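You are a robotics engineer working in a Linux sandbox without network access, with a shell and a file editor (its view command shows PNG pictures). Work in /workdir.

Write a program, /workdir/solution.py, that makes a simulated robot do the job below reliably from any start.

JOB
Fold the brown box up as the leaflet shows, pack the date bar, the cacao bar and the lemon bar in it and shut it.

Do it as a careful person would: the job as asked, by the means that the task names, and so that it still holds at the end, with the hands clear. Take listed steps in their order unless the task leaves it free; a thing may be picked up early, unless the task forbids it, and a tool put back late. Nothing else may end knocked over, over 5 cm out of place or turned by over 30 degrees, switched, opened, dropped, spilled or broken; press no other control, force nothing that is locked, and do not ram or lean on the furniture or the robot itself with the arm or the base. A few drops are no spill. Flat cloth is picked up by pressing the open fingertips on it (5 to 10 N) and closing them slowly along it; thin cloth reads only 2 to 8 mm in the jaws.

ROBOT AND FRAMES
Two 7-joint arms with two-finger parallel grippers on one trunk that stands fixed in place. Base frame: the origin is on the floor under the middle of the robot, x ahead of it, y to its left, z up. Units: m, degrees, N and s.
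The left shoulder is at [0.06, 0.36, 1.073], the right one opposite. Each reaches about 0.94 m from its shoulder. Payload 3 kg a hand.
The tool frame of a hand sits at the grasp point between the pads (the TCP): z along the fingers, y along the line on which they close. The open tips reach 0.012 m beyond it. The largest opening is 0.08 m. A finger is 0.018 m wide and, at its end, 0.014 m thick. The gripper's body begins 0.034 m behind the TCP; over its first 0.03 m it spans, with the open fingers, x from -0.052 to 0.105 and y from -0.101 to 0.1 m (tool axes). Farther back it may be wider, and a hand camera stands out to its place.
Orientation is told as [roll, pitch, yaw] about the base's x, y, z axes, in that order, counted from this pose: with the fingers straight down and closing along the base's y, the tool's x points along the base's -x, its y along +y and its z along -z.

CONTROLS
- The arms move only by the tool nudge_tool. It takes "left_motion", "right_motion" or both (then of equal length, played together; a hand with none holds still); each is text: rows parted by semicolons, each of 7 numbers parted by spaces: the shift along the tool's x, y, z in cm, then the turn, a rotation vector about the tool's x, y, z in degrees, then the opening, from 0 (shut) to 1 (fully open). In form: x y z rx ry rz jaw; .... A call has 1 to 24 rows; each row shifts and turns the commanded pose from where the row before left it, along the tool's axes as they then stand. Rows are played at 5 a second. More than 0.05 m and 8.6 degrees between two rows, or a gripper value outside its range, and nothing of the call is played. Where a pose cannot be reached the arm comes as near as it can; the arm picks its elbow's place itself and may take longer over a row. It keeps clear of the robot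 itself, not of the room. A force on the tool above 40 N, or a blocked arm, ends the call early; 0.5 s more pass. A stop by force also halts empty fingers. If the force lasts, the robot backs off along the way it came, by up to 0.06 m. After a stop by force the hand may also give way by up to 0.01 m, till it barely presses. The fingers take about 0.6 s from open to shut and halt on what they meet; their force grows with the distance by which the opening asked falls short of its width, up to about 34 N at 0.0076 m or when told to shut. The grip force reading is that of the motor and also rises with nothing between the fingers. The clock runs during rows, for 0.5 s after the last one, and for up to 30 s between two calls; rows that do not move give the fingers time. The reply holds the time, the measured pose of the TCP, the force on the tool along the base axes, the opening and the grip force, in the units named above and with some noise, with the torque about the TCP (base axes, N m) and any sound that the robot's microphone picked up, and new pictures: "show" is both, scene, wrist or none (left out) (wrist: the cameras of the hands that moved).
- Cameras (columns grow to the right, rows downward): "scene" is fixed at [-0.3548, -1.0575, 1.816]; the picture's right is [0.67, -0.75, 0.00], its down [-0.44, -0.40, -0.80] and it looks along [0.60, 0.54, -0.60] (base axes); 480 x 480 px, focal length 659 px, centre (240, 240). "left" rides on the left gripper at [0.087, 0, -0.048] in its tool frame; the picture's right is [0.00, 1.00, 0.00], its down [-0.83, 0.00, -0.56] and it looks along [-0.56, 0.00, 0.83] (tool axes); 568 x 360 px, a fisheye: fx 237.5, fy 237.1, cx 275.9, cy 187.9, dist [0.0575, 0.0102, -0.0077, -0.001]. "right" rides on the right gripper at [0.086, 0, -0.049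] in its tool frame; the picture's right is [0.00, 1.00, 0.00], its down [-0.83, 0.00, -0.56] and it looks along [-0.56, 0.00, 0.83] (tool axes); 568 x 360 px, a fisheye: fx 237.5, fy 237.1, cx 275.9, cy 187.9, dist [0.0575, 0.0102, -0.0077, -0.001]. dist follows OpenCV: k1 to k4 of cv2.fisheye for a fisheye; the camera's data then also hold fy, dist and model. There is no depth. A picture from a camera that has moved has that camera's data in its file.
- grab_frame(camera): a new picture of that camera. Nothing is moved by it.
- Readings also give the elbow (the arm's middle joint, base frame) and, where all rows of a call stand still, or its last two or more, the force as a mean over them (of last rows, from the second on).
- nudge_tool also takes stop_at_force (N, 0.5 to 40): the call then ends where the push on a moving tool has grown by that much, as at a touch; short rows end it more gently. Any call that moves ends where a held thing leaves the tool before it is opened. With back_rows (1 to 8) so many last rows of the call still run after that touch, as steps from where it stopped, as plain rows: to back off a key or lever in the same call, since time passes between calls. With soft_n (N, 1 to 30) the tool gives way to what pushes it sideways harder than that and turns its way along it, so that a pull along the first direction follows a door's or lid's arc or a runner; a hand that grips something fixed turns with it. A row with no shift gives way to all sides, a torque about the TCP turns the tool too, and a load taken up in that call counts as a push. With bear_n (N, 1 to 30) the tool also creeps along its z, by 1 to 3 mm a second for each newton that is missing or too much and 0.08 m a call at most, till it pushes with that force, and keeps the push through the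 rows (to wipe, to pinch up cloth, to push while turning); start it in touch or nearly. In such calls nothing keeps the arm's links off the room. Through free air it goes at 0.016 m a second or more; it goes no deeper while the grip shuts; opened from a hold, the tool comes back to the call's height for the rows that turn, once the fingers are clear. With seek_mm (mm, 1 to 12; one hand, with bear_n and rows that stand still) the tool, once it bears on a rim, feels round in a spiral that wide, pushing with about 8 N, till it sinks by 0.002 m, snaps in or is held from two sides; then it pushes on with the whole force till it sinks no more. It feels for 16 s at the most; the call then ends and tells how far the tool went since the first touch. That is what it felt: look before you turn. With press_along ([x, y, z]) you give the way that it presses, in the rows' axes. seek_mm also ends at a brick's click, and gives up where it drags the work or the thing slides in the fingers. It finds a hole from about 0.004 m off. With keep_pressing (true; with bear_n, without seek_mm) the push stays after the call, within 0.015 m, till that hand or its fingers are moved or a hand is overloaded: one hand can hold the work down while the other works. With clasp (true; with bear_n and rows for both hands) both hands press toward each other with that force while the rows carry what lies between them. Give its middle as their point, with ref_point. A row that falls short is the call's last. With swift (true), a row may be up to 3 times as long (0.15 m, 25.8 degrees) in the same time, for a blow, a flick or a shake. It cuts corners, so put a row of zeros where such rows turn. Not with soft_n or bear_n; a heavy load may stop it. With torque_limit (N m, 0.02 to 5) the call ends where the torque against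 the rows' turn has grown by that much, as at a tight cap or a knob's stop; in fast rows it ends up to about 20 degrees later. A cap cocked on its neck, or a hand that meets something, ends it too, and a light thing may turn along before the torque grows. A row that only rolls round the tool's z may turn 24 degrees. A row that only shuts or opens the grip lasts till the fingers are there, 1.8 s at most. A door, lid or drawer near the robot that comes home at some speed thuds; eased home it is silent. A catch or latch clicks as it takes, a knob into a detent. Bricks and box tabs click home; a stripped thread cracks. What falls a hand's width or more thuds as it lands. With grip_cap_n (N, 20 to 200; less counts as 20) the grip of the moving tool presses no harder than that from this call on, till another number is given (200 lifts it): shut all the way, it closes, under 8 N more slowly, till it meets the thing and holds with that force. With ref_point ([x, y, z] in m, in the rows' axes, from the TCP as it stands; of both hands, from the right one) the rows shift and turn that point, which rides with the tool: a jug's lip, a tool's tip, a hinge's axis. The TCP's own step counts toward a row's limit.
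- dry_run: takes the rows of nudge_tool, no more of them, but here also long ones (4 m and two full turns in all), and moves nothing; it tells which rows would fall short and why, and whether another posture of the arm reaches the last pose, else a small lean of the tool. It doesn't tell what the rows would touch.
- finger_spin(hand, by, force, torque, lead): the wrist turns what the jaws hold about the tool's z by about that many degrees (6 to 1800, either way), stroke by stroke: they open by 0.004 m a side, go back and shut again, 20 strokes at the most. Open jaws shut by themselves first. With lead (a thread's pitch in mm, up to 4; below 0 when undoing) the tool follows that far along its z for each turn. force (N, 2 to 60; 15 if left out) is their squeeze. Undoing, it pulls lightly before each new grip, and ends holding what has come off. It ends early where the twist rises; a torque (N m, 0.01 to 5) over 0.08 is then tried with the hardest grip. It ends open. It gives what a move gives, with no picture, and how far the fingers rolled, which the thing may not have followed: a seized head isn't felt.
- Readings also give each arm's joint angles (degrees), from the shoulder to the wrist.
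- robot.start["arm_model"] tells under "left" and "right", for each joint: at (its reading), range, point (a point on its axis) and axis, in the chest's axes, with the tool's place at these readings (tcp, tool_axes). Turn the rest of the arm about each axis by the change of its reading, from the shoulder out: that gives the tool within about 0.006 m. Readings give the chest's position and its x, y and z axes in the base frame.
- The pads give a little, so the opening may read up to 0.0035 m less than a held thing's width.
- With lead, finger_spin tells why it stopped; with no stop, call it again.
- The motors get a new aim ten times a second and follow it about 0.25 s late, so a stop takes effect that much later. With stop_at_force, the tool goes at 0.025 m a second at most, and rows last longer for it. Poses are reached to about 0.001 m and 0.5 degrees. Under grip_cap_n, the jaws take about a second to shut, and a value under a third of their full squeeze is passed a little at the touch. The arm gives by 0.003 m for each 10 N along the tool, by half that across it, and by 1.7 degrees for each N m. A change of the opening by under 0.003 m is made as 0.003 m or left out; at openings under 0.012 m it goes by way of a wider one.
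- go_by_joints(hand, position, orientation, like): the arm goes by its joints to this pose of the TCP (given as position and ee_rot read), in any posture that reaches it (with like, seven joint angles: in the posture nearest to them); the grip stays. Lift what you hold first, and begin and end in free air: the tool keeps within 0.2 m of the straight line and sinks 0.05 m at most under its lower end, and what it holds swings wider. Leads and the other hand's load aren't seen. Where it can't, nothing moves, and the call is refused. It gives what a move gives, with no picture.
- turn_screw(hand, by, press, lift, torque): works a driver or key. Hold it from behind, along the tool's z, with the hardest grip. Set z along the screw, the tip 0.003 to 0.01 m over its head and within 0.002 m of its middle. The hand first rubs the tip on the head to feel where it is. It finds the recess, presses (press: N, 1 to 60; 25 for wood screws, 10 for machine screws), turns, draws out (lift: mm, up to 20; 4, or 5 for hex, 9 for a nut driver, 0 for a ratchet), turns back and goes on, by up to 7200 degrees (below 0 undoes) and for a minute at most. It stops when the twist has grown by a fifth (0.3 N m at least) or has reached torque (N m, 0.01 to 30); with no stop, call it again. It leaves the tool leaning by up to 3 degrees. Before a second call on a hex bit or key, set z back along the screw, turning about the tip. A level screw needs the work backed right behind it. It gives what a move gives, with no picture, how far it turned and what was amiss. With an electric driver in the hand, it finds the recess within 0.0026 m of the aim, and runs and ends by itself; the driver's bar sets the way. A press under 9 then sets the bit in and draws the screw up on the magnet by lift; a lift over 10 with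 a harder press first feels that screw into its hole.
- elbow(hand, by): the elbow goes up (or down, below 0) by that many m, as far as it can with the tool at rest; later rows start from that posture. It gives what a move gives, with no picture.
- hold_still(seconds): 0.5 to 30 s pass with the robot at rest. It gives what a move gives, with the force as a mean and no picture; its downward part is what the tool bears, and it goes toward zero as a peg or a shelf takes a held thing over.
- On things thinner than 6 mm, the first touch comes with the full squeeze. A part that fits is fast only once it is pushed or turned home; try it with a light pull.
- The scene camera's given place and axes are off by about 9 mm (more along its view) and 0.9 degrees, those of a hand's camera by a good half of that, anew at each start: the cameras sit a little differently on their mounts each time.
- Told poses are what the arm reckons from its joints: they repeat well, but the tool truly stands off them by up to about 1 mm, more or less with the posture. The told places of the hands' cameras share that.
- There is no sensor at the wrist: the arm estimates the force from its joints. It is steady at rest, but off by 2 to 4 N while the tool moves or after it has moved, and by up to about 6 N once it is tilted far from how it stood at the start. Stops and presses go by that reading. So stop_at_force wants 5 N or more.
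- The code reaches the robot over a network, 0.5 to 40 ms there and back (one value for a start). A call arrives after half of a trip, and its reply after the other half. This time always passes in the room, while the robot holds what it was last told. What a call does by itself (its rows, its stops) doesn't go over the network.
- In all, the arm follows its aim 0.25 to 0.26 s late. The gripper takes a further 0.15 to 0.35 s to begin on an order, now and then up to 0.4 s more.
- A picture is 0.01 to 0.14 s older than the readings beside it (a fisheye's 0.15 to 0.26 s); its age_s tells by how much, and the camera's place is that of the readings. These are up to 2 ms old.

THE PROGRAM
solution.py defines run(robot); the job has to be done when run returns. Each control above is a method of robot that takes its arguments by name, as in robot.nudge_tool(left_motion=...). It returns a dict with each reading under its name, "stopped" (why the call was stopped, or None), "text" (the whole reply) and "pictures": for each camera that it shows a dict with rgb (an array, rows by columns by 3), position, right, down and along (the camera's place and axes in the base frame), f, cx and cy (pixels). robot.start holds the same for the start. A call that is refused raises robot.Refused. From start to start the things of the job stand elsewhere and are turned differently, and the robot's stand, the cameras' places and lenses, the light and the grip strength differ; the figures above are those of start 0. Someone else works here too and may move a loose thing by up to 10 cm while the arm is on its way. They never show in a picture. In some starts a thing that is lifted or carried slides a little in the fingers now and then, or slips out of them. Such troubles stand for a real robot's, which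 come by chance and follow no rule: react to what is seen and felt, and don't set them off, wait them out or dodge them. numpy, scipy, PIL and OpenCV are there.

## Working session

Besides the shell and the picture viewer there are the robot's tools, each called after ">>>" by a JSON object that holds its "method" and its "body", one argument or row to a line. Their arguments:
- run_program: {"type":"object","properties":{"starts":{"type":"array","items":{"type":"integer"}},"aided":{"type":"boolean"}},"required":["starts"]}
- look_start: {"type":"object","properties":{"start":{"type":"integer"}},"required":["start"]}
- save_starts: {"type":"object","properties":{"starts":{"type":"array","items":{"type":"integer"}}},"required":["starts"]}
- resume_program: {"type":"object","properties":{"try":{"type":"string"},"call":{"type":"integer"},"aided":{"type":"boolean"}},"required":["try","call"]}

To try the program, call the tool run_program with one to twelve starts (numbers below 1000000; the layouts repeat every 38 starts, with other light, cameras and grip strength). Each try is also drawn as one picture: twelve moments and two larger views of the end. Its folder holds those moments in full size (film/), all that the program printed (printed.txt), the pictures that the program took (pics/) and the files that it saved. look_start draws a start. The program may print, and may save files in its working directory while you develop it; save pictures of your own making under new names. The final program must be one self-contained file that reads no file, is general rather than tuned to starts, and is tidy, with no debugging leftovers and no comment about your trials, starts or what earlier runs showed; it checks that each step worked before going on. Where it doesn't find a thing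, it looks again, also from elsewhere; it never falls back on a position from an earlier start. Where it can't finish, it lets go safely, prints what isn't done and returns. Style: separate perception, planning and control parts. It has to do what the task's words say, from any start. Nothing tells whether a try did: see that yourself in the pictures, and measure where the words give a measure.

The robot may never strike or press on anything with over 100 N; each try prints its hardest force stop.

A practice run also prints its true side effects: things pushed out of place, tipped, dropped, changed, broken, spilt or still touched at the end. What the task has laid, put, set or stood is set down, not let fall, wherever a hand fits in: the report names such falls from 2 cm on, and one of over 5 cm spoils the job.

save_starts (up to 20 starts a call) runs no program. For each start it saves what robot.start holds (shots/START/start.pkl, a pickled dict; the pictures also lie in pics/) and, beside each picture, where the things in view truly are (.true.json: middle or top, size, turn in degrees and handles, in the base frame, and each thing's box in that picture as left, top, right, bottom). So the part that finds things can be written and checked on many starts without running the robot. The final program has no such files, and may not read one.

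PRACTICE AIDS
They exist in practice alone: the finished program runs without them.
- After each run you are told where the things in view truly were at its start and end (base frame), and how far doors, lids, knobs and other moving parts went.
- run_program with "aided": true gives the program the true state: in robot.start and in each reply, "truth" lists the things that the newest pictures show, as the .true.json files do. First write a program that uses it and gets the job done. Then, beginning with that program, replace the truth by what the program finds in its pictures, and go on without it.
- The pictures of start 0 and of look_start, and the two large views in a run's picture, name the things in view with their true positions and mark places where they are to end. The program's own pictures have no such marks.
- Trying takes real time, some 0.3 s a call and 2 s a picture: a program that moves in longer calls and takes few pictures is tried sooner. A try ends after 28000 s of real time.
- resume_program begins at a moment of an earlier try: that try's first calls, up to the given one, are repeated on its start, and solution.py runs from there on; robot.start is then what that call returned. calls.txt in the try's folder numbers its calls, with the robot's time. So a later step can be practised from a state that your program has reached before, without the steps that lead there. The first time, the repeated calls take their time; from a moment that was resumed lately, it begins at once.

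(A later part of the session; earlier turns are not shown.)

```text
truly, parts that move: brown box right back ear turns from 90 (shut) to 0 (open) degrees: 0 at the start, -1 to 172.1 on the way, 89.4 at the end; brown box right side turns from 90 (shut) to 0 (open) degrees: 0 at the start, 0 to 134.8 on the way, 89.8 at the end; brown box right lid wing turns from 90 (shut) to 0 (open) degrees: 0 at the start, 0 to 172 on the way, 87.5 at the end; brown box back wall turns from 90 (shut) to 0 (open) degrees: -0 at the start, -1.3 to 90.7 on the way, 87.2 at the end; brown box lid turns from 90 (shut) to 0 (open) degrees: 0 at the start, -2.1 to 95 on the way, 95 at the end; brown box front wall turns from 90 (shut) to 0 (open) degrees: -0 at the start, -0 to 92.3 on the way, 89.3 at the end; brown box left side turns from 90 (shut) to 0 (open) degrees: 0 at the start, 0 to 137.2 on the way, 89.6 at the end; brown box right front ear turns from 90 (shut) to 0 (open) degrees: -0 at the start, -1 to 172 on the way, 89.5 at the end

start 106: the program ran to its end; ended at 650 s after 335 calls; force stops 0; side effects: none; picture: runs/032_start106/film.png
truly, at the start (base frame, m): brown box middle [0.71, -0.083, 0.741], turned -180.0 degrees; date bar middle [0.725, 0.188, 0.749], turned 54.0 degrees; brown box inside top [0.71, -0.085, 0.743], turned -180.0 degrees; cacao bar middle [0.863, 0.028, 0.749], turned 5.0 degrees; lemon bar middle [0.806, 0.106, 0.749], turned 180.0 degrees; pothos cutting middle [0.669, 0.285, 0.824], turned -20.0 degrees; glass tube middle [0.669, 0.375, 0.813], turned -90.0 degrees; pothos cutting middle [0.723, 0.285, 0.824], turned 20.0 degrees; glass tube middle [0.723, 0.375, 0.813], turned -90.0 degrees; pothos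 cutting middle [0.777, 0.285, 0.824], turned -5.0 degrees; brown box right back ear middle [0.608, -0.176, 0.741], turned to 0.0 degrees (shut 90.0, open 0.0); brown box back wall middle [0.711, -0.177, 0.741], turned to -0.0 degrees (shut 90.0, open 0.0); brown box right lid wing middle [0.617, -0.267, 0.741], turned to 0.0 degrees (shut 90.0, open 0.0); brown box lid middle [0.711, -0.265, 0.741], turned to 0.0 degrees (shut 90.0, open 0.0); cutting holder middle [0.75, 0.285, 0.777], turned -90.0 degrees; glass tube middle [0.777, 0.375, 0.813], turned -90.0 degrees
truly, at the end (base frame, m): brown box middle [0.604, -0.147, 0.741], turned 163.0 degrees; date bar middle [0.556, -0.131, 0.752], turned -17.0 degrees; brown box inside top [0.603, -0.149, 0.743], turned 163.0 degrees; cacao bar middle [0.863, 0.028, 0.749], turned 5.0 degrees; lemon bar middle [0.806, 0.106, 0.749], turned 180.0 degrees; brown box lid flap middle [0.538, -0.365, 0.84], turned to 61.3 degrees (shut 90.0, open 0.0); pothos cutting middle [0.669, 0.285, 0.824], turned -20.0 degrees; pothos cutting middle [0.723, 0.285, 0.824], turned 20.0 degrees; brown box lid middle [0.555, -0.309, 0.792], turned to -0.4 degrees (shut 90.0, open 0.0); brown box left lid wing middle [0.63, -0.326, 0.808], turned to 88.6 degrees (shut 90.0, open 0.0); brown box right lid wing middle [0.482, -0.281, 0.808], turned to 88.6 degrees (shut 90.0, open 0.0); pothos cutting middle [0.777, 0.285, 0.824], turned -5.0 degrees; brown box right front ear middle [0.572, -0.066, 0.763], turned to 89.5 degrees (shut 90.0, open 0.0); cutting holder middle [0.75, 0.285, 0.777], turned -90.0 degrees; brown box wall top middle [0.624, -0.081, 0.785], turned to 86.7 degrees (shut 90.0, open 0.0); brown box front wall middle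 [0.625, -0.078, 0.763], turned to 89.3 degrees (shut 90.0, open 0.0)
truly, parts that move: brown box right back ear turns from 90 (shut) to 0 (open) degrees: 0 at the start, -2.1 to 172 on the way, 92.1 at the end; brown box back wall turns from 90 (shut) to 0 (open) degrees: -0 at the start, -1.2 to 82.9 on the way, 27.8 at the end; brown box right lid wing turns from 90 (shut) to 0 (open) degrees: 0 at the start, 0 to 172 on the way, 88.6 at the end; brown box lid turns from 90 (shut) to 0 (open) degrees: 0 at the start, -1.2 to 12.5 on the way, -0.4 at the end; brown box right front ear turns from 90 (shut) to 0 (open) degrees: -0 at the start, -2 to 172 on the way, 89.5 at the end; brown box inner wall turns from 90 (shut) to 0 (open) degrees: 0 at the start, 0 to 100.1 on the way, 92.3 at the end; brown box right side turns from 90 (shut) to 0 (open) degrees: 0 at the start, 0 to 135.8 on the way, 89.8 at the end; brown box front wall turns from 90 (shut) to 0 (open) degrees: -0 at the start, -0 to 92.7 on the way, 89.3 at the end
TROUBLE 8 the cacao bar cannot be reached

start 80: the program ran to its end; ended at 832 s after 455 calls; force stops 0; side effects: bar date broken; picture: runs/032_start80/film.png
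truly, at the start (base frame, m): brown box middle [0.693, -0.174, 0.741], turned 157.0 degrees; date bar middle [0.615, 0.105, 0.749], turned 111.0 degrees; brown box inside top [0.692, -0.176, 0.743], turned 157.0 degrees; cacao bar middle [0.739, 0.027, 0.749], turned -111.0 degrees; lemon bar middle [0.846, 0.04, 0.749], turned -31.0 degrees; pothos cutting middle [0.669, 0.185, 0.824], turned -20.0 degrees; glass tube middle [0.669, 0.275, 0.813], turned -90.0 degrees; pothos cutting middle [0.723, 0.185, 0.824], turned 20.0 degrees; glass tube middle [0.723, 0.275, 0.813], turned -90.0 degrees; brown box right back ear middle [0.562, -0.22, 0.741], turned to 0.0 degrees (shut 90.0, open 0.0); pothos cutting middle [0.777, 0.185, 0.824], turned -5.0 degrees; brown box right lid wing middle [0.536, -0.308, 0.741], turned to 0.0 degrees (shut 90.0, open 0.0); glass tube middle [0.777, 0.275, 0.813], turned -90.0 degrees; cutting holder middle [0.75, 0.185, 0.777], turned -90.0 degrees; brown box back wall middle [0.657, -0.26, 0.741], turned to -0.0 degrees (shut 90.0, open 0.0); brown box lid middle [0.623, -0.341, 0.741], turned to 0.0 degrees (shut 90.0, open 0.0)
truly, at the end (base frame, m): brown box middle [0.604, -0.147, 0.741], turned 163.0 degrees; date bar middle [0.587, 0.092, 0.749], turned 110.0 degrees; brown box inside top [0.603, -0.149, 0.743], turned 163.0 degrees; cacao bar middle [0.739, 0.027, 0.749], turned -111.0 degrees; lemon bar middle [0.846, 0.04, 0.749], turned -31.0 degrees; brown box left lid wing middle [0.63, -0.327, 0.808], turned to 88.5 degrees (shut 90.0, open 0.0); brown box lid flap middle [0.537, -0.366, 0.84], turned to 60.8 degrees (shut 90.0, open 0.0); brown box left back ear middle [0.639, -0.229, 0.763], turned to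 91.1 degrees (shut 90.0, open 0.0); brown box lid middle [0.554, -0.309, 0.792], turned to -0.5 degrees (shut 90.0, open 0.0); pothos cutting middle [0.669, 0.185, 0.824], turned -20.0 degrees; brown box left side middle [0.682, -0.171, 0.763], turned to 88.9 degrees (shut 90.0, open 0.0); brown box back wall middle [0.577, -0.234, 0.752], turned to 27.8 degrees (shut 90.0, open 0.0); brown box right lid wing middle [0.482, -0.281, 0.808], turned to 88.2 degrees (shut 90.0, open 0.0); brown box wall top middle [0.624, -0.082, 0.785], turned to 86.6 degrees (shut 90.0, open 0.0); brown box right back ear middle [0.529, -0.195, 0.763], turned to 92.0 degrees (shut 90.0, open 0.0); glass tube middle [0.669, 0.275, 0.813], turned -90.0 degrees
truly, parts that move: brown box right back ear turns from 90 (shut) to 0 (open) degrees: 0 at the start, -3.9 to 172 on the way, 92 at the end; brown box right lid wing turns from 90 (shut) to 0 (open) degrees: 0 at the start, 0 to 172 on the way, 88.2 at the end; brown box back wall turns from 90 (shut) to 0 (open) degrees: -0 at the start, -1.1 to 27.8 on the way, 27.8 at the end; brown box lid turns from 90 (shut) to 0 (open) degrees: 0 at the start, -1.4 to 13 on the way, -0.5 at the end; brown box right side turns from 90 (shut) to 0 (open) degrees: 0 at the start, 0 to 136.7 on the way, 89.9 at the end; brown box front wall turns from 90 (shut) to 0 (open) degrees: -0 at the start, -0 to 92.7 on the way, 89.3 at the end; brown box left side turns from 90 (shut) to 0 (open) degrees: 0 at the start, 0 to 136.6 on the way, 88.9 at the end; brown box left back ear turns from 90 (shut) to 0 (open) degrees: 0 at the start, -3.7 to 172.1 on the way, 91.1 at the end
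TROUBLE 8 the date bar does not go in
```

```bash
cd /workdir; ls; ls dev dev/src; wc -l dev/src/*.py; cat /tmp/s.sh; ls -d *032* 2>/dev/null; ls runs 2>/dev/null | tail -20
```

```text
dev
pics
runs
shots
solution.py
start0
dev:
cam.py
col.py
col2.py
dill_lite.py
e1.py
e2.py
e3.py
e4.py
e5.py
film.py
gap.py
kin.py
lay.py
layouts.py
lib0.py
lib1.py
loc.py
off.py
reach.py
sim.py
sim_v1.py
src
src_v1
src_v2
src_v3
src_v4
src_v5
src_v6
src_v7
src_v8
src_v9
sub.py
t.py
t1.py
top.py
v
vis.py
x1.py
x2.py
x3.py

dev/src:
a_base.py
b_aid.py
b_see.py
c_plan.py
d_ctrl.py
e_job.py
z_dev.py
   74 dev/src/a_base.py
   20 dev/src/b_aid.py
  425 dev/src/b_see.py
  368 dev/src/c_plan.py
  110 dev/src/d_ctrl.py
  474 dev/src/e_job.py
   81 dev/src/z_dev.py
 1552 total
# summary of a run: s.sh NNN
for d in /workdir/runs/$1_start*; do s=${d##*start}; echo "#### $s ($((s%38))) $(grep -c LOOK $d/log.txt) looks; last: $(grep '^==' $d/log.txt | tail -1 | cut -c1-50)"; grep -E "^  > (left|right|stop|HALT)|^==|TROUBLE|UNW|PULL" $d/log.txt | grep -v "HALT stopped\|HALT a pose" | grep -B1 -v "^==" | grep -v "^--" | sed -E 's/out of reach, approached as far as the arm can//; s/\(the readings.*//; s/^ *\. .*(UNW[A-Z]* [A-Za-z]*).*/  \1/; s/^ *\. .*(PULL[^;]*).*/  \1/; s/^(== [0-9]).* t /\1 t /; s/ +/ /g' | cut -c1-120 | tr '\n' '|'; echo; done
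031_start56
031_start65
031_start69
031_start70
031_start71
031_start72
031_start73
031_start75
032_start101
032_start106
032_start108
032_start109
032_start110
032_start111
032_start79
032_start80
032_start84
032_start87
032_start89
032_start92
```

```bash
cd /workdir/dev; cat src/a_base.py src/b_see.py
```

```text
"""Fold a roll-end mailer box, pack three bars in it and shut it."""
import re
from itertools import islice, product

import cv2
import numpy as np
from scipy.spatial.transform import Rotation

# Lengths are in mm and angles in degrees throughout; heights count from the table top.
# Box frame: origin under the middle of the base, +y toward the lid, +x toward the right side.
HANDS = ("left", "right")
TABLE_Z = 740.0
DOWN = np.diag([-1.0, 1.0, -1.0])
CARD = 3.0
SIDE_X, SIDE_L = 81.5, 43.5
EAR_Y = 68.3
WALL_Y, WALL_L, TOP_L, INNER_L = 71.5, 43.5, 6.5, 40.5
BACK_L, LID_L = 43.1, 132.8
WING_X, WING_L = 77.0, 36.0
FLAP_Y, FLAP_L = 247.4, 35.6
SIDES = {1: "right", -1: "left"}
BAR_W, BAR_L, BAR_H, WRAPPER_L = 34.0, 95.0, 19.0, 55.0
BAR_NAMES = ("date", "cacao", "lemon")


class Trouble(Exception):
    """A step that cannot be carried out."""


class Halt(Trouble):
    """A motion that had to be broken off."""


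def unit(angle):
    return np.array([np.cos(np.radians(angle)), np.sin(np.radians(angle))])


def wrap(angle, centre=0.0, period=360.0):
    return (angle - centre + period / 2) % period - period / 2 + centre


def turn(vector):
    return Rotation.from_rotvec(vector, degrees=True).as_matrix()


def other(hand):
    return "left" if hand == "right" else "right"


class Place:
    """A pose on the table."""

    def __init__(self, x, y, yaw):
        self.xy = np.array([x, y], float)
        self.yaw = float(yaw)
        self.axes = turn([0, 0, yaw])

    def world(self, points):
        points = np.asarray(points, float)
        n = points.shape[-1]
        return points @ self.axes[:n, :n].T + np.append(self.xy, 0)[:n]

    def local(self, points):
        points = np.asarray(points, float)
        n = points.shape[-1]
        return (points - np.append(self.xy, 0)[:n]) @ self.axes[:n, :n]

    def __repr__(self):
        return "(%.1f, %.1f, %.1f deg)" % (*self.xy, self.yaw)


ROOM = Place(0, 0, 0)


# ---------------------------------------------------------------- perception
def blank():
    """Each panel's parent, a point and the direction of its hinge, and its outline when flat."""
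    def strip(half, start, stop, end_half=None):
        return [(-half, start), (half, start), (end_half or half, stop), (-(end_half or half), stop)]

    top, inner, lid = WALL_Y + WALL_L, WALL_Y + WALL_L + TOP_L, WALL_Y + BACK_L
    panels = {
        "base": (None, (0, 0), (1, 0), strip(SIDE_X, -WALL_Y, WALL_Y)),
        "front wall": ("base", (0, -WALL_Y), (-1, 0), strip(SIDE_X, -WALL_Y, -top)),
        "wall top": ("front wall", (0, -top), (-1, 0), strip(78.5, -top, -inner)),
        "inner wall": ("wall top", (0, -inner), (-1, 0), strip(78.5, -inner, -inner - INNER_L, 75.5)),
        "back wall": ("base", (0, WALL_Y), (1, 0), strip(SIDE_X, WALL_Y, lid)),
        "lid": ("back wall", (0, lid), (1, 0), strip(WING_X, lid, FLAP_Y)),
        "flap": ("lid", (0, FLAP_Y), (1, 0), strip(73, FLAP_Y, FLAP_Y + FLAP_L, 61)),
    }
    for side, name in SIDES.items():
        def mirrored(outline, end=1):
            return [(side * x, end * y) for x, y in outline]

        rim = SIDE_X + SIDE_L
        outline = [(SIDE_X, -EAR_Y), (rim, -EAR_Y), (rim, EAR_Y), (SIDE_X, EAR_Y)]
        panels[name + " side"] = (("base", (side * SIDE_X, 0), (0, -side), mirrored(outline)))
        for end, reach in ((-1, 123), (1, 118)):
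            outline = [(84.7, EAR_Y), (123, EAR_Y), (123, reach - 20), (113, reach), (84.7, reach)]
            panels[ear_name(side, end)] = (name + " side", (0, end * EAR_Y), (end, 0), mirrored(outline, end))
        outline = [(WING_X, 121), (86, 123.5), (95, 131), (105, 145), (113, 159), (113, 228), (WING_X, 240)]
        panels[name + " wing"] = ("lid", (side * WING_X, 0), (0, -side), mirrored(outline))
    return panels


def ear_name(side, end):
    return "%s %s ear" % (SIDES[side], "back" if end > 0 else "front")


def slab(outline, low, high):
    return np.array([(x, y, z) for z in (low, high) for x, y in outline], float)


PANELS = {name: (parent, np.append(pivot, 0), np.append(axis, 0), slab(outline, -CARD / 2, CARD / 2))
          for name, (parent, pivot, axis, outline) in blank().items()}


def plates(place, bends):
    """The corners of every panel of a box at that place with its creases bent so."""
    frames, corners = {None: (place.axes, np.append(place.xy, CARD / 2))}, []
    for name, (parent, pivot, axis, shape) in PANELS.items():
        axes, origin = frames[parent]
        if bends.get(name):
            bend = turn(bends[name] * axis)
            axes, origin = axes @ bend, origin + axes @ (pivot - bend @ pivot)
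        frames[name] = axes, origin
        corners.append(shape @ axes.T + origin)
    return corners


def block(place, half_width, half_length, low, high):
    return place.world(slab([(x, y) for x in (-half_width, half_width) for y in (-half_length, half_length)], low, high))


def bar_block(place):
    return block(place, BAR_W / 2, BAR_L / 2, 0, BAR_H)


class Chart:
    """A grid of square cells on the table; x runs along its columns and y along its rows."""

    def __init__(self, low, high, cell):
        self.low, self.cell = np.array(low, float), cell
        x, y = np.meshgrid(*(np.arange(a, b + cell / 2, cell) for a, b in zip(low, high)))
        self.points = np.dstack([x, y, 0 * x])

    def paint(self, shapes, grow=0.0):
        """The cells that the hulls of the given sets of points cover."""
        image = np.zeros(self.points.shape[:2], np.uint8)
        for shape in shapes:
            cells = np.clip((shape[:, :2] - self.low) / self.cell, -2000, 2000)
            cv2.fillConvexPoly(image, cv2.convexHull(np.round(cells * 16).astype(np.int32)), 1, shift=4)
        return self.distance(image) <= grow if grow else image > 0

    def distance(self, marked):
        return cv2.distanceTransform((marked == 0).astype(np.uint8), cv2.DIST_L2, 5) * self.cell

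    def read(self, image, points):
        cells = np.round((points[..., :2] - self.low) / self.cell).astype(int)
        return image[np.clip(cells[..., 1], 0, image.shape[0] - 1), np.clip(cells[..., 0], 0, image.shape[1] - 1)]


class View:
    """One picture of a hand's fisheye camera."""

    def __init__(self, picture, mount):
        self.focal = np.array([picture["f"], picture["fy"]])
        self.centre = np.array([picture["cx"], picture["cy"]])
        self.angles = np.linspace(0, 1.45, 300)
        self.radii = self.angles * np.polyval([*picture["dist"][::-1], 1], self.angles ** 2)
        self.told_position = np.array(picture["position"]) * 1000 - [0, 0, TABLE_Z]
        self.told_axes = np.array([picture[key] for key in ("right", "down", "along")])
        self.remount(mount)
        self.rgb = picture["rgb"].astype(np.float32)
        logs = np.log(cv2.GaussianBlur(self.rgb, (0, 0), 0.9) + 2)
        self.white = logs.min(axis=2)
        self.tint = logs[..., :2] - logs[..., 1:]
        spots = (np.dstack(np.meshgrid(*map(np.arange, self.white.shape[::-1]))) - self.centre) / self.focal
        # The rim of the lens and the part with the hand's own fingers tell nothing.
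        self.valid = ((np.linalg.norm(spots, axis=2) < 1.15) & (spots[..., 1] < 0.23)).astype(np.float32)
        self.evidence = {}

    def remount(self, error):
        """Allow for a camera that sits shifted and turned on its mount."""
        self.position = self.told_position + error[:3] @ self.told_axes
        self.axes = turn(error[3:]) @ self.told_axes

    def classify(self, card_tint):
        """Score every pixel from -1 to 1 for each kind of surface, by its tint against that of the card."""
        red, yellow = np.moveaxis(self.tint - card_tint, 2, 0)
        hue = red - 0.3 * yellow
        bright = self.rgb.max(axis=2) > 248
        glare = bright & (self.rgb.min(axis=2) > 170)
        margins = {
            "card": [(0.045 - hue) / 0.02, (hue + 0.042) / 0.02, (yellow + 0.1) / 0.05, (0.5 - yellow) / 0.05],
            "table": [np.maximum(glare, np.min([(-0.035 - hue) / 0.02, (hue + 0.15) / 0.02, (0.1 - yellow) / 0.05], axis=0))],
            "date": [(red - 0.5 * yellow - 0.14) / 0.12],
            "cacao": [(-red - yellow - 0.52) / 0.15, 1 - 2 * glare],
            "lemon": [(yellow - 0.12) / 0.15, (-0.025 - hue) / 0.04, np.maximum(bright, (red + 0.1) / 0.05)],
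        }
        self.evidence = {kind: (np.clip(np.min(m, axis=0), -1, 1) * self.valid).astype(np.float32) for kind, m in margins.items()}

    def pixels(self, points):
        seen = (points - self.position) @ self.axes.T
        off = np.linalg.norm(seen[..., :2], axis=-1, keepdims=True) + 1e-9
        radius = np.interp(np.arctan2(off, seen[..., 2:]), self.angles, self.radii, right=9)
        return self.centre + self.focal * radius * seen[..., :2] / off

    def rays(self, pixels):
        """Lines of sight in the camera's own axes."""
        spots = (pixels - self.centre) / self.focal
        off = np.linalg.norm(spots, axis=-1, keepdims=True) + 1e-9
        angle = np.interp(off, self.radii, self.angles)
        return np.concatenate([np.sin(angle) * spots / off, np.cos(angle)], axis=-1)

    def cast(self, points):
        """Where the lines of sight through the points meet the table's plane."""
        sight = points - self.position
        return self.position - sight * self.position[2] / np.minimum(sight[..., 2:], -1e-3)

    def sample(self, image, points):
        return remap(image, self.pixels(points))


def remap(image, pixels):
    return cv2.remap(image, pixels.astype(np.float32), None, cv2.INTER_LINEAR)


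def best_match(layers, chart, templates, centre, spread):
    """Slide sets of templates over charted layers; gives the best score near the centre, its place and its set's key."""
    best = (-np.inf, None, None)
    near = np.abs(chart.points[..., :2] - centre).max(axis=2) <= spread
    for key, kernels in templates:
        scores = sum(cv2.filter2D(layer, -1, kernel.astype(np.float32), borderType=cv2.BORDER_CONSTANT) for layer, kernel in zip(layers, kernels))
        cell = np.unravel_index(np.where(near, scores, -np.inf).argmax(), scores.shape)
        if scores[cell] > best[0]:
            best = (scores[cell], chart.points[cell][:2], key)
    return best


def rough_box(view, guess, bends, yaws, spread):
    """The place within `spread` of the guess where the box's outline covers the card best."""
    cell, size = 5.0, 360.0
    chart = Chart(guess.xy - size - spread, guess.xy + size + spread, cell)
    frame = Chart(guess.xy - size, guess.xy + size, cell)

    def template(yaw):
        inside = frame.paint(map(view.cast, plates(Place(*guess.xy, yaw), bends)))
        return yaw, [2.0 * inside - (frame.distance(inside) < 20)]

    _, xy, yaw = best_match([view.sample(view.evidence["card"], chart.points)], chart, map(template, yaws), guess.xy, spread)
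    return Place(*xy, yaw)


def best_shape(view, place, shapes):
    """The set of bends that covers the card best; the first one where the picture hardly tells."""
    chart = Chart(place.xy - 380, place.xy + 380, 2.0)
    card = view.sample(view.evidence["card"], chart.points)
    areas = [card[chart.paint(map(view.cast, plates(place, bends)))].sum() * chart.cell ** 2 for bends in shapes]
    areas[0] += 150
    debug("areas", np.round(np.array(areas) - areas[0])) #dbg
    return shapes[np.argmax(areas)]


def trace(view, solids, reach):
    """Follow the outline of the solids and find the card's border within `reach` pixels of it.

    Gives the numbers of the corners between which each find lies, the lines of sight to the finds,
    and how many points of the outline were in view.
    """
    flat = view.cast(np.vstack(solids))
    firsts = np.cumsum([0] + [len(solid) for solid in solids])
    hulls = [a + cv2.convexHull(flat[a:b, :2].astype(np.float32), returnPoints=False)[:, 0] for a, b in zip(firsts, firsts[1:])]
    ends, spots, normals, borders = [], [], [], []
    for hull in hulls:
        lines = []
        for a, b in zip(hull, np.roll(hull, -1)):
            length = np.linalg.norm(flat[b] - flat[a]) + 1e-9
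            normal = np.cross(flat[b] - flat[a], [0, 0, 1]) / length
            lines.append([*normal[:2], -normal @ flat[a]])
            for offset in np.arange(3, min(length, 400) - 3, 4):
                ends.append((a, b))
                spots.append(flat[a] + (flat[b] - flat[a]) * offset / length)
                normals.append(normal)
        borders.append(np.array(lines))
    ends, spots, normals = map(np.array, (ends, spots, normals))
    beyond = spots[:, None] + normals[:, None] * np.array([[0.3], [4.0], [8.0]])
    bare = np.all([(beyond[..., :2] @ lines[:, :2].T + lines[:, 2]).max(axis=2).min(axis=1) > 0 for lines in borders], axis=0)
    ends, spots, normals = ends[bare], spots[bare], normals[bare]

    at = view.pixels(spots)
    along = view.pixels(spots + np.cross([0, 0, 1], normals)) - at
    outward = along[:, ::-1] * [1, -1] / (np.linalg.norm(along, axis=1, keepdims=True) + 1e-9)
    outward *= np.sign(np.sum(outward * (view.pixels(spots + normals) - at), axis=1, keepdims=True))
    steps = np.arange(-reach - 4, reach + 4.25, 0.5)
    tracks = at[:, None] + steps[:, None] * outward[:, None]
    seen = remap(view.valid, tracks).min(axis=1) > 0.99
    drop = cv2.filter2D(remap(view.evidence["card"], tracks), -1, np.sign(np.arange(7.0, -8, -1))[None] / 14)[:, 8:-8]
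    rough = steps[8:-8][(drop - 0.015 * np.abs(steps[8:-8])).argmax(axis=1)]
    slope = np.linalg.norm(cv2.filter2D(remap(view.rgb, tracks), -1, np.array([[-1.0, -1, 0, 1, 1]])), axis=2)
    weights = (slope * (np.abs(steps - rough[:, None]) < 2.3)) ** 4 + 1e-9
    found = at + outward * (weights @ steps / weights.sum(axis=1))[:, None]
    good = seen & (drop.max(axis=1) > 0.45)
    return ends[good], view.rays(found[good]), seen.sum()


def fit_box(views, place, bends, mounts=()):
    """Fit the box's place and bends to its outline in the views.

    `mounts` lists groups of views of one camera each, whose mount is then fitted too. Gives the place,
    the bends, the mounts and, for each view, the share of the outline that lies on the card's border.
    """
    names = [name for name in PANELS if name != "base"]
    prior = np.r_[place.xy, place.yaw, [bends.get(name, 0.0) for name in names], np.zeros(6 * len(mounts))]
    play = np.r_[100, 100, 30, [6.0 if bends.get(name) else 0.7 for name in names], [4, 4, 7, 0.5, 0.5, 0.5] * len(mounts)]

    def unpack(values):
        errors = values[3 + len(names):].reshape(-1, 6)
        for group, error in zip(mounts, errors):
            for view in group:
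                view.remount(error)
        return Place(*values[:3]), dict(zip(names, values[3:])), errors

    def misses(values, traces):
        corners = np.vstack(plates(*unpack(values)[:2]))
        for view, (ends, rays, _) in zip(views, traces):
            normals = np.cross(corners[ends[:, 0]] - view.position, corners[ends[:, 1]] - view.position)
            yield view.focal[0] * np.sum(normals * (rays @ view.axes), axis=1) / np.linalg.norm(normals, axis=1)

    values = prior
    for reach in (16, 9, 5, 3, 2) if mounts else (12, 7, 3, 2):
        solids = plates(*unpack(values)[:2])
        traces = [trace(view, solids, reach) for view in views]
        for _ in range(2):
            miss = np.concatenate([*misses(values, traces)])
            slopes = np.array([np.concatenate([*misses(values + 1e-3 * row, traces)]) - miss for row in np.diag(play)]).T / 1e-3
            change = np.zeros(len(values))
            for _ in range(8):
                weights = 0.5 / (1 + ((miss + slopes @ change) / (reach / 4)) ** 2)
                normal = slopes.T @ (weights[:, None] * slopes) + np.eye(len(values))
                change = -np.linalg.solve(normal, slopes.T @ (weights * miss) + (values - prior) / play)
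            values = values + change * play
    shares = [np.sum(np.abs(miss) < 1.2) / max(count, 100) for miss, (_, _, count) in zip(misses(values, traces), traces)]
    return (*unpack(values), shares)


def typical_tint(view, points, saturated=False):
    """The median tint at those points; with `saturated`, of the more deeply coloured kind among them."""
    tints = view.sample(view.tint, points)[view.sample(view.valid, points) > 0.99]
    if saturated and len(tints):
        depth = tints.sum(axis=1)
        tints = tints[depth >= np.mean(np.percentile(depth, [15, 85]))]
    return np.median(tints, axis=0) if len(tints) else np.zeros(2)


def table_edge(views):
    """How far ahead the table begins, or None."""
    chart = Chart((380, -450), (680, 450), 1.0)
    votes = 0
    for view in views:
        table, card = (view.sample(view.evidence[kind], chart.points) for kind in ("table", "card"))
        kinds = (table > 0) - 1.0 * (np.maximum(table, card) < -0.3)
        rise = cv2.filter2D(kinds, -1, np.sign(np.arange(-15.0, 16))[None] / 30)
        votes = votes + np.sum(rise.clip(0) ** 3, axis=0)
    debug("edge votes", votes.max().round()) #dbg
    return chart.points[0, votes.argmax(), 0] if votes.max() > 40 else None


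def match_bar(view, name, guess, cell, yaws):
    """The score and the place near the guess of a bar, which has a white label in a wrapper of its colour."""
    chart, frame = (Chart(guess.xy - size, guess.xy + size, cell) for size in (130, 90))

    def template(yaw):
        bar = Place(*guess.xy, guess.yaw + yaw)
        body, wrapper, label = (frame.paint([view.cast(corners)]) for corners in (
            bar_block(bar), block(bar, BAR_W / 2, WRAPPER_L / 2, 0, BAR_H), block(bar, 12, 23, BAR_H, BAR_H)))
        around = (frame.distance(body) < 7) & ~body
        rim, rest, label, around = (part / part.sum() for part in (wrapper & ~label, body & ~label, label, around))
        return bar.yaw, [rim - (label + around) / 2, 0.7 * (label - rim), 0.3 * (around - rest)]

    layers = [view.sample(image, chart.points) for image in (view.evidence[name].clip(0), view.white, view.evidence["table"].clip(0))]
    score, xy, yaw = best_match(layers, chart, map(template, yaws), guess.xy, 36)
    return score, Place(*xy, yaw)


def bar_candidates(view, name, edge):
    """The score and the place of each thing in the view that looks like the bar with that wrapper."""
    def colour_at(points, kind=name):
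        return view.sample(view.evidence[kind].clip(0), points + [0, 0, BAR_H])

    chart = Chart((edge, -350), (1020, 400), 2.5)
    colour = cv2.GaussianBlur(colour_at(chart.points), (0, 0), 7)
    for _ in range(4):
        seed = chart.points[np.unravel_index(colour.argmax(), colour.shape)]
        if colour.max() < 0.025:
            break
        colour[np.linalg.norm(chart.points - seed, axis=2) < 55] = 0
        _, place = match_bar(view, name, Place(*seed[:2], 0), 2.5, range(0, 180, 10))
        score, place = match_bar(view, name, place, 1.0, np.arange(-9, 9.1, 1.5))
        wrapper = place.world(Chart((-19, -22), (19, 22), 1.0).points)
        shares = {kind: colour_at(wrapper, kind).mean() for kind in BAR_NAMES}
        whole = view.sample(view.valid, bar_block(place)[None]).min() > 0.99
        if whole and score > 0.5: debug(name[0], round(float(score), 2), round(float(shares[name]), 2), place) #dbg
        if whole and score > 0.7 and shares[name] > 0.06 and max(shares, key=shares.get) == name:
            yield score, place


def bare_table(view, chart):
    """The cells where the view shows plain table top."""
    grey = cv2.GaussianBlur(view.white, (0, 0), 0.8)
    sharp = np.hypot(*np.gradient(grey)) > 0.035
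    plain = (view.evidence["table"] > 0) & (cv2.dilate(sharp.astype(np.uint8), np.ones((3, 3))) == 0)
    return view.sample(plain.astype(np.float32), chart.points) > 0.5


class Scene:
    """What the cameras have told of the table so far."""

    def __init__(self):
        self.mounts = {hand: np.zeros(6) for hand in HANDS}
        self.tints = {}
        self.box = None
        self.bends = {}
        self.fitted = {}
        self.edge = None
        self.bars = {}
        self.packed = []
        self.chart = Chart((400, -450), (1100, 450), 3.0)
        self.clutter = None

    def view(self, hand, picture):
        view = View(picture, self.mounts[hand])
        if hand in self.tints:
            view.classify(self.tints[hand])
        return view

    def find_blank(self, view):
        """Find the flat box in a view of the right hand, taking it for the deepest colour on the table ahead."""
        ahead = view.position[:2] + (230, 0)
        self.tints["right"] = typical_tint(view, Chart(ahead - (120, 200), ahead + (130, 200), 5).points, saturated=True)
        view.classify(self.tints["right"])
        self.box = Place(*ahead, 0)
        return self.find_box(view, near=False, least=0.5)

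    def calibrate(self, views):
        """Fit both cameras' colours and mounts to views of the flat box, and find the table's edge."""
        card = self.box.world(Chart((-60, -130), (60, 220), 5).points)
        for hand, group in views.items():
            self.tints[hand] = np.median([typical_tint(view, card) for view in group], axis=0)
            for view in group:
                view.classify(self.tints[hand])
        groups = [views[hand] for hand in HANDS]
        box, _, mounts, shares = fit_box(sum(groups, []), self.box, {}, groups)
        self.edge = table_edge(views["right"])
        debug("CAL", np.round(shares, 2), np.round(mounts, 1).tolist(), box, self.edge) #dbg
        if min(shares) < 0.6 or self.edge is None:
            return False
        self.box, self.mounts = box, dict(zip(HANDS, mounts))
        return True

    def find_box(self, view, outcomes=({},), near=True, least=0.72):
        """Find the box, and which of the outcomes (changes to its bends) has come about."""
        shapes = [{**self.bends, **outcome} for outcome in outcomes]
        searches = [(np.arange(-30, 31, 5), 130)] * near + [(np.arange(-180, 180, 6), 260)]
        for turns, spread in searches:
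            for shape in shapes:
                place = rough_box(view, self.box, shape, self.box.yaw + turns, spread)
                place = rough_box(view, place, shape, place.yaw + np.arange(-4, 5, 2), 25)
                place = fit_box([view], place, shape)[0]
                bends = best_shape(view, place, shapes)
                place, fitted, _, (share,) = fit_box([view], place, bends)
                debug("share %.2f" % share) #dbg
                if share > least:
                    self.box, self.bends, self.fitted = place, bends, fitted
                    return True
        return False

    def shows(self, outcome):
        return all(self.bends.get(name) == bend and self.fitted[name] > bend - 9 for name, bend in outcome.items())

    def find_bar(self, views, name):
        candidates = [found for view in views for found in bar_candidates(view, name, self.edge)]
        if candidates:
            self.bars[name] = max(candidates, key=lambda found: found[0])[1]
        return bool(candidates)

    def chart_clutter(self, views):
        """Mark all that none of the views shows to be bare table, a bar or the box."""
        chart = self.chart
        free = chart.points[..., 0] < self.edge + 12
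        for view in views:
            known = [bar_block(bar) for bar in self.bars.values()] + plates(self.box, self.bends)
            free |= bare_table(view, chart) | chart.paint(map(view.cast, known), 10)
        marked = cv2.morphologyEx((~free).astype(np.uint8), cv2.MORPH_OPEN, np.ones((2, 2)))
        _, labels, stats, _ = cv2.connectedComponentsWithStats(marked)
        marked[stats[labels, cv2.CC_STAT_AREA] < 25] = 0
        self.clutter = chart.distance(chart.distance(marked) > 36) > 36
```

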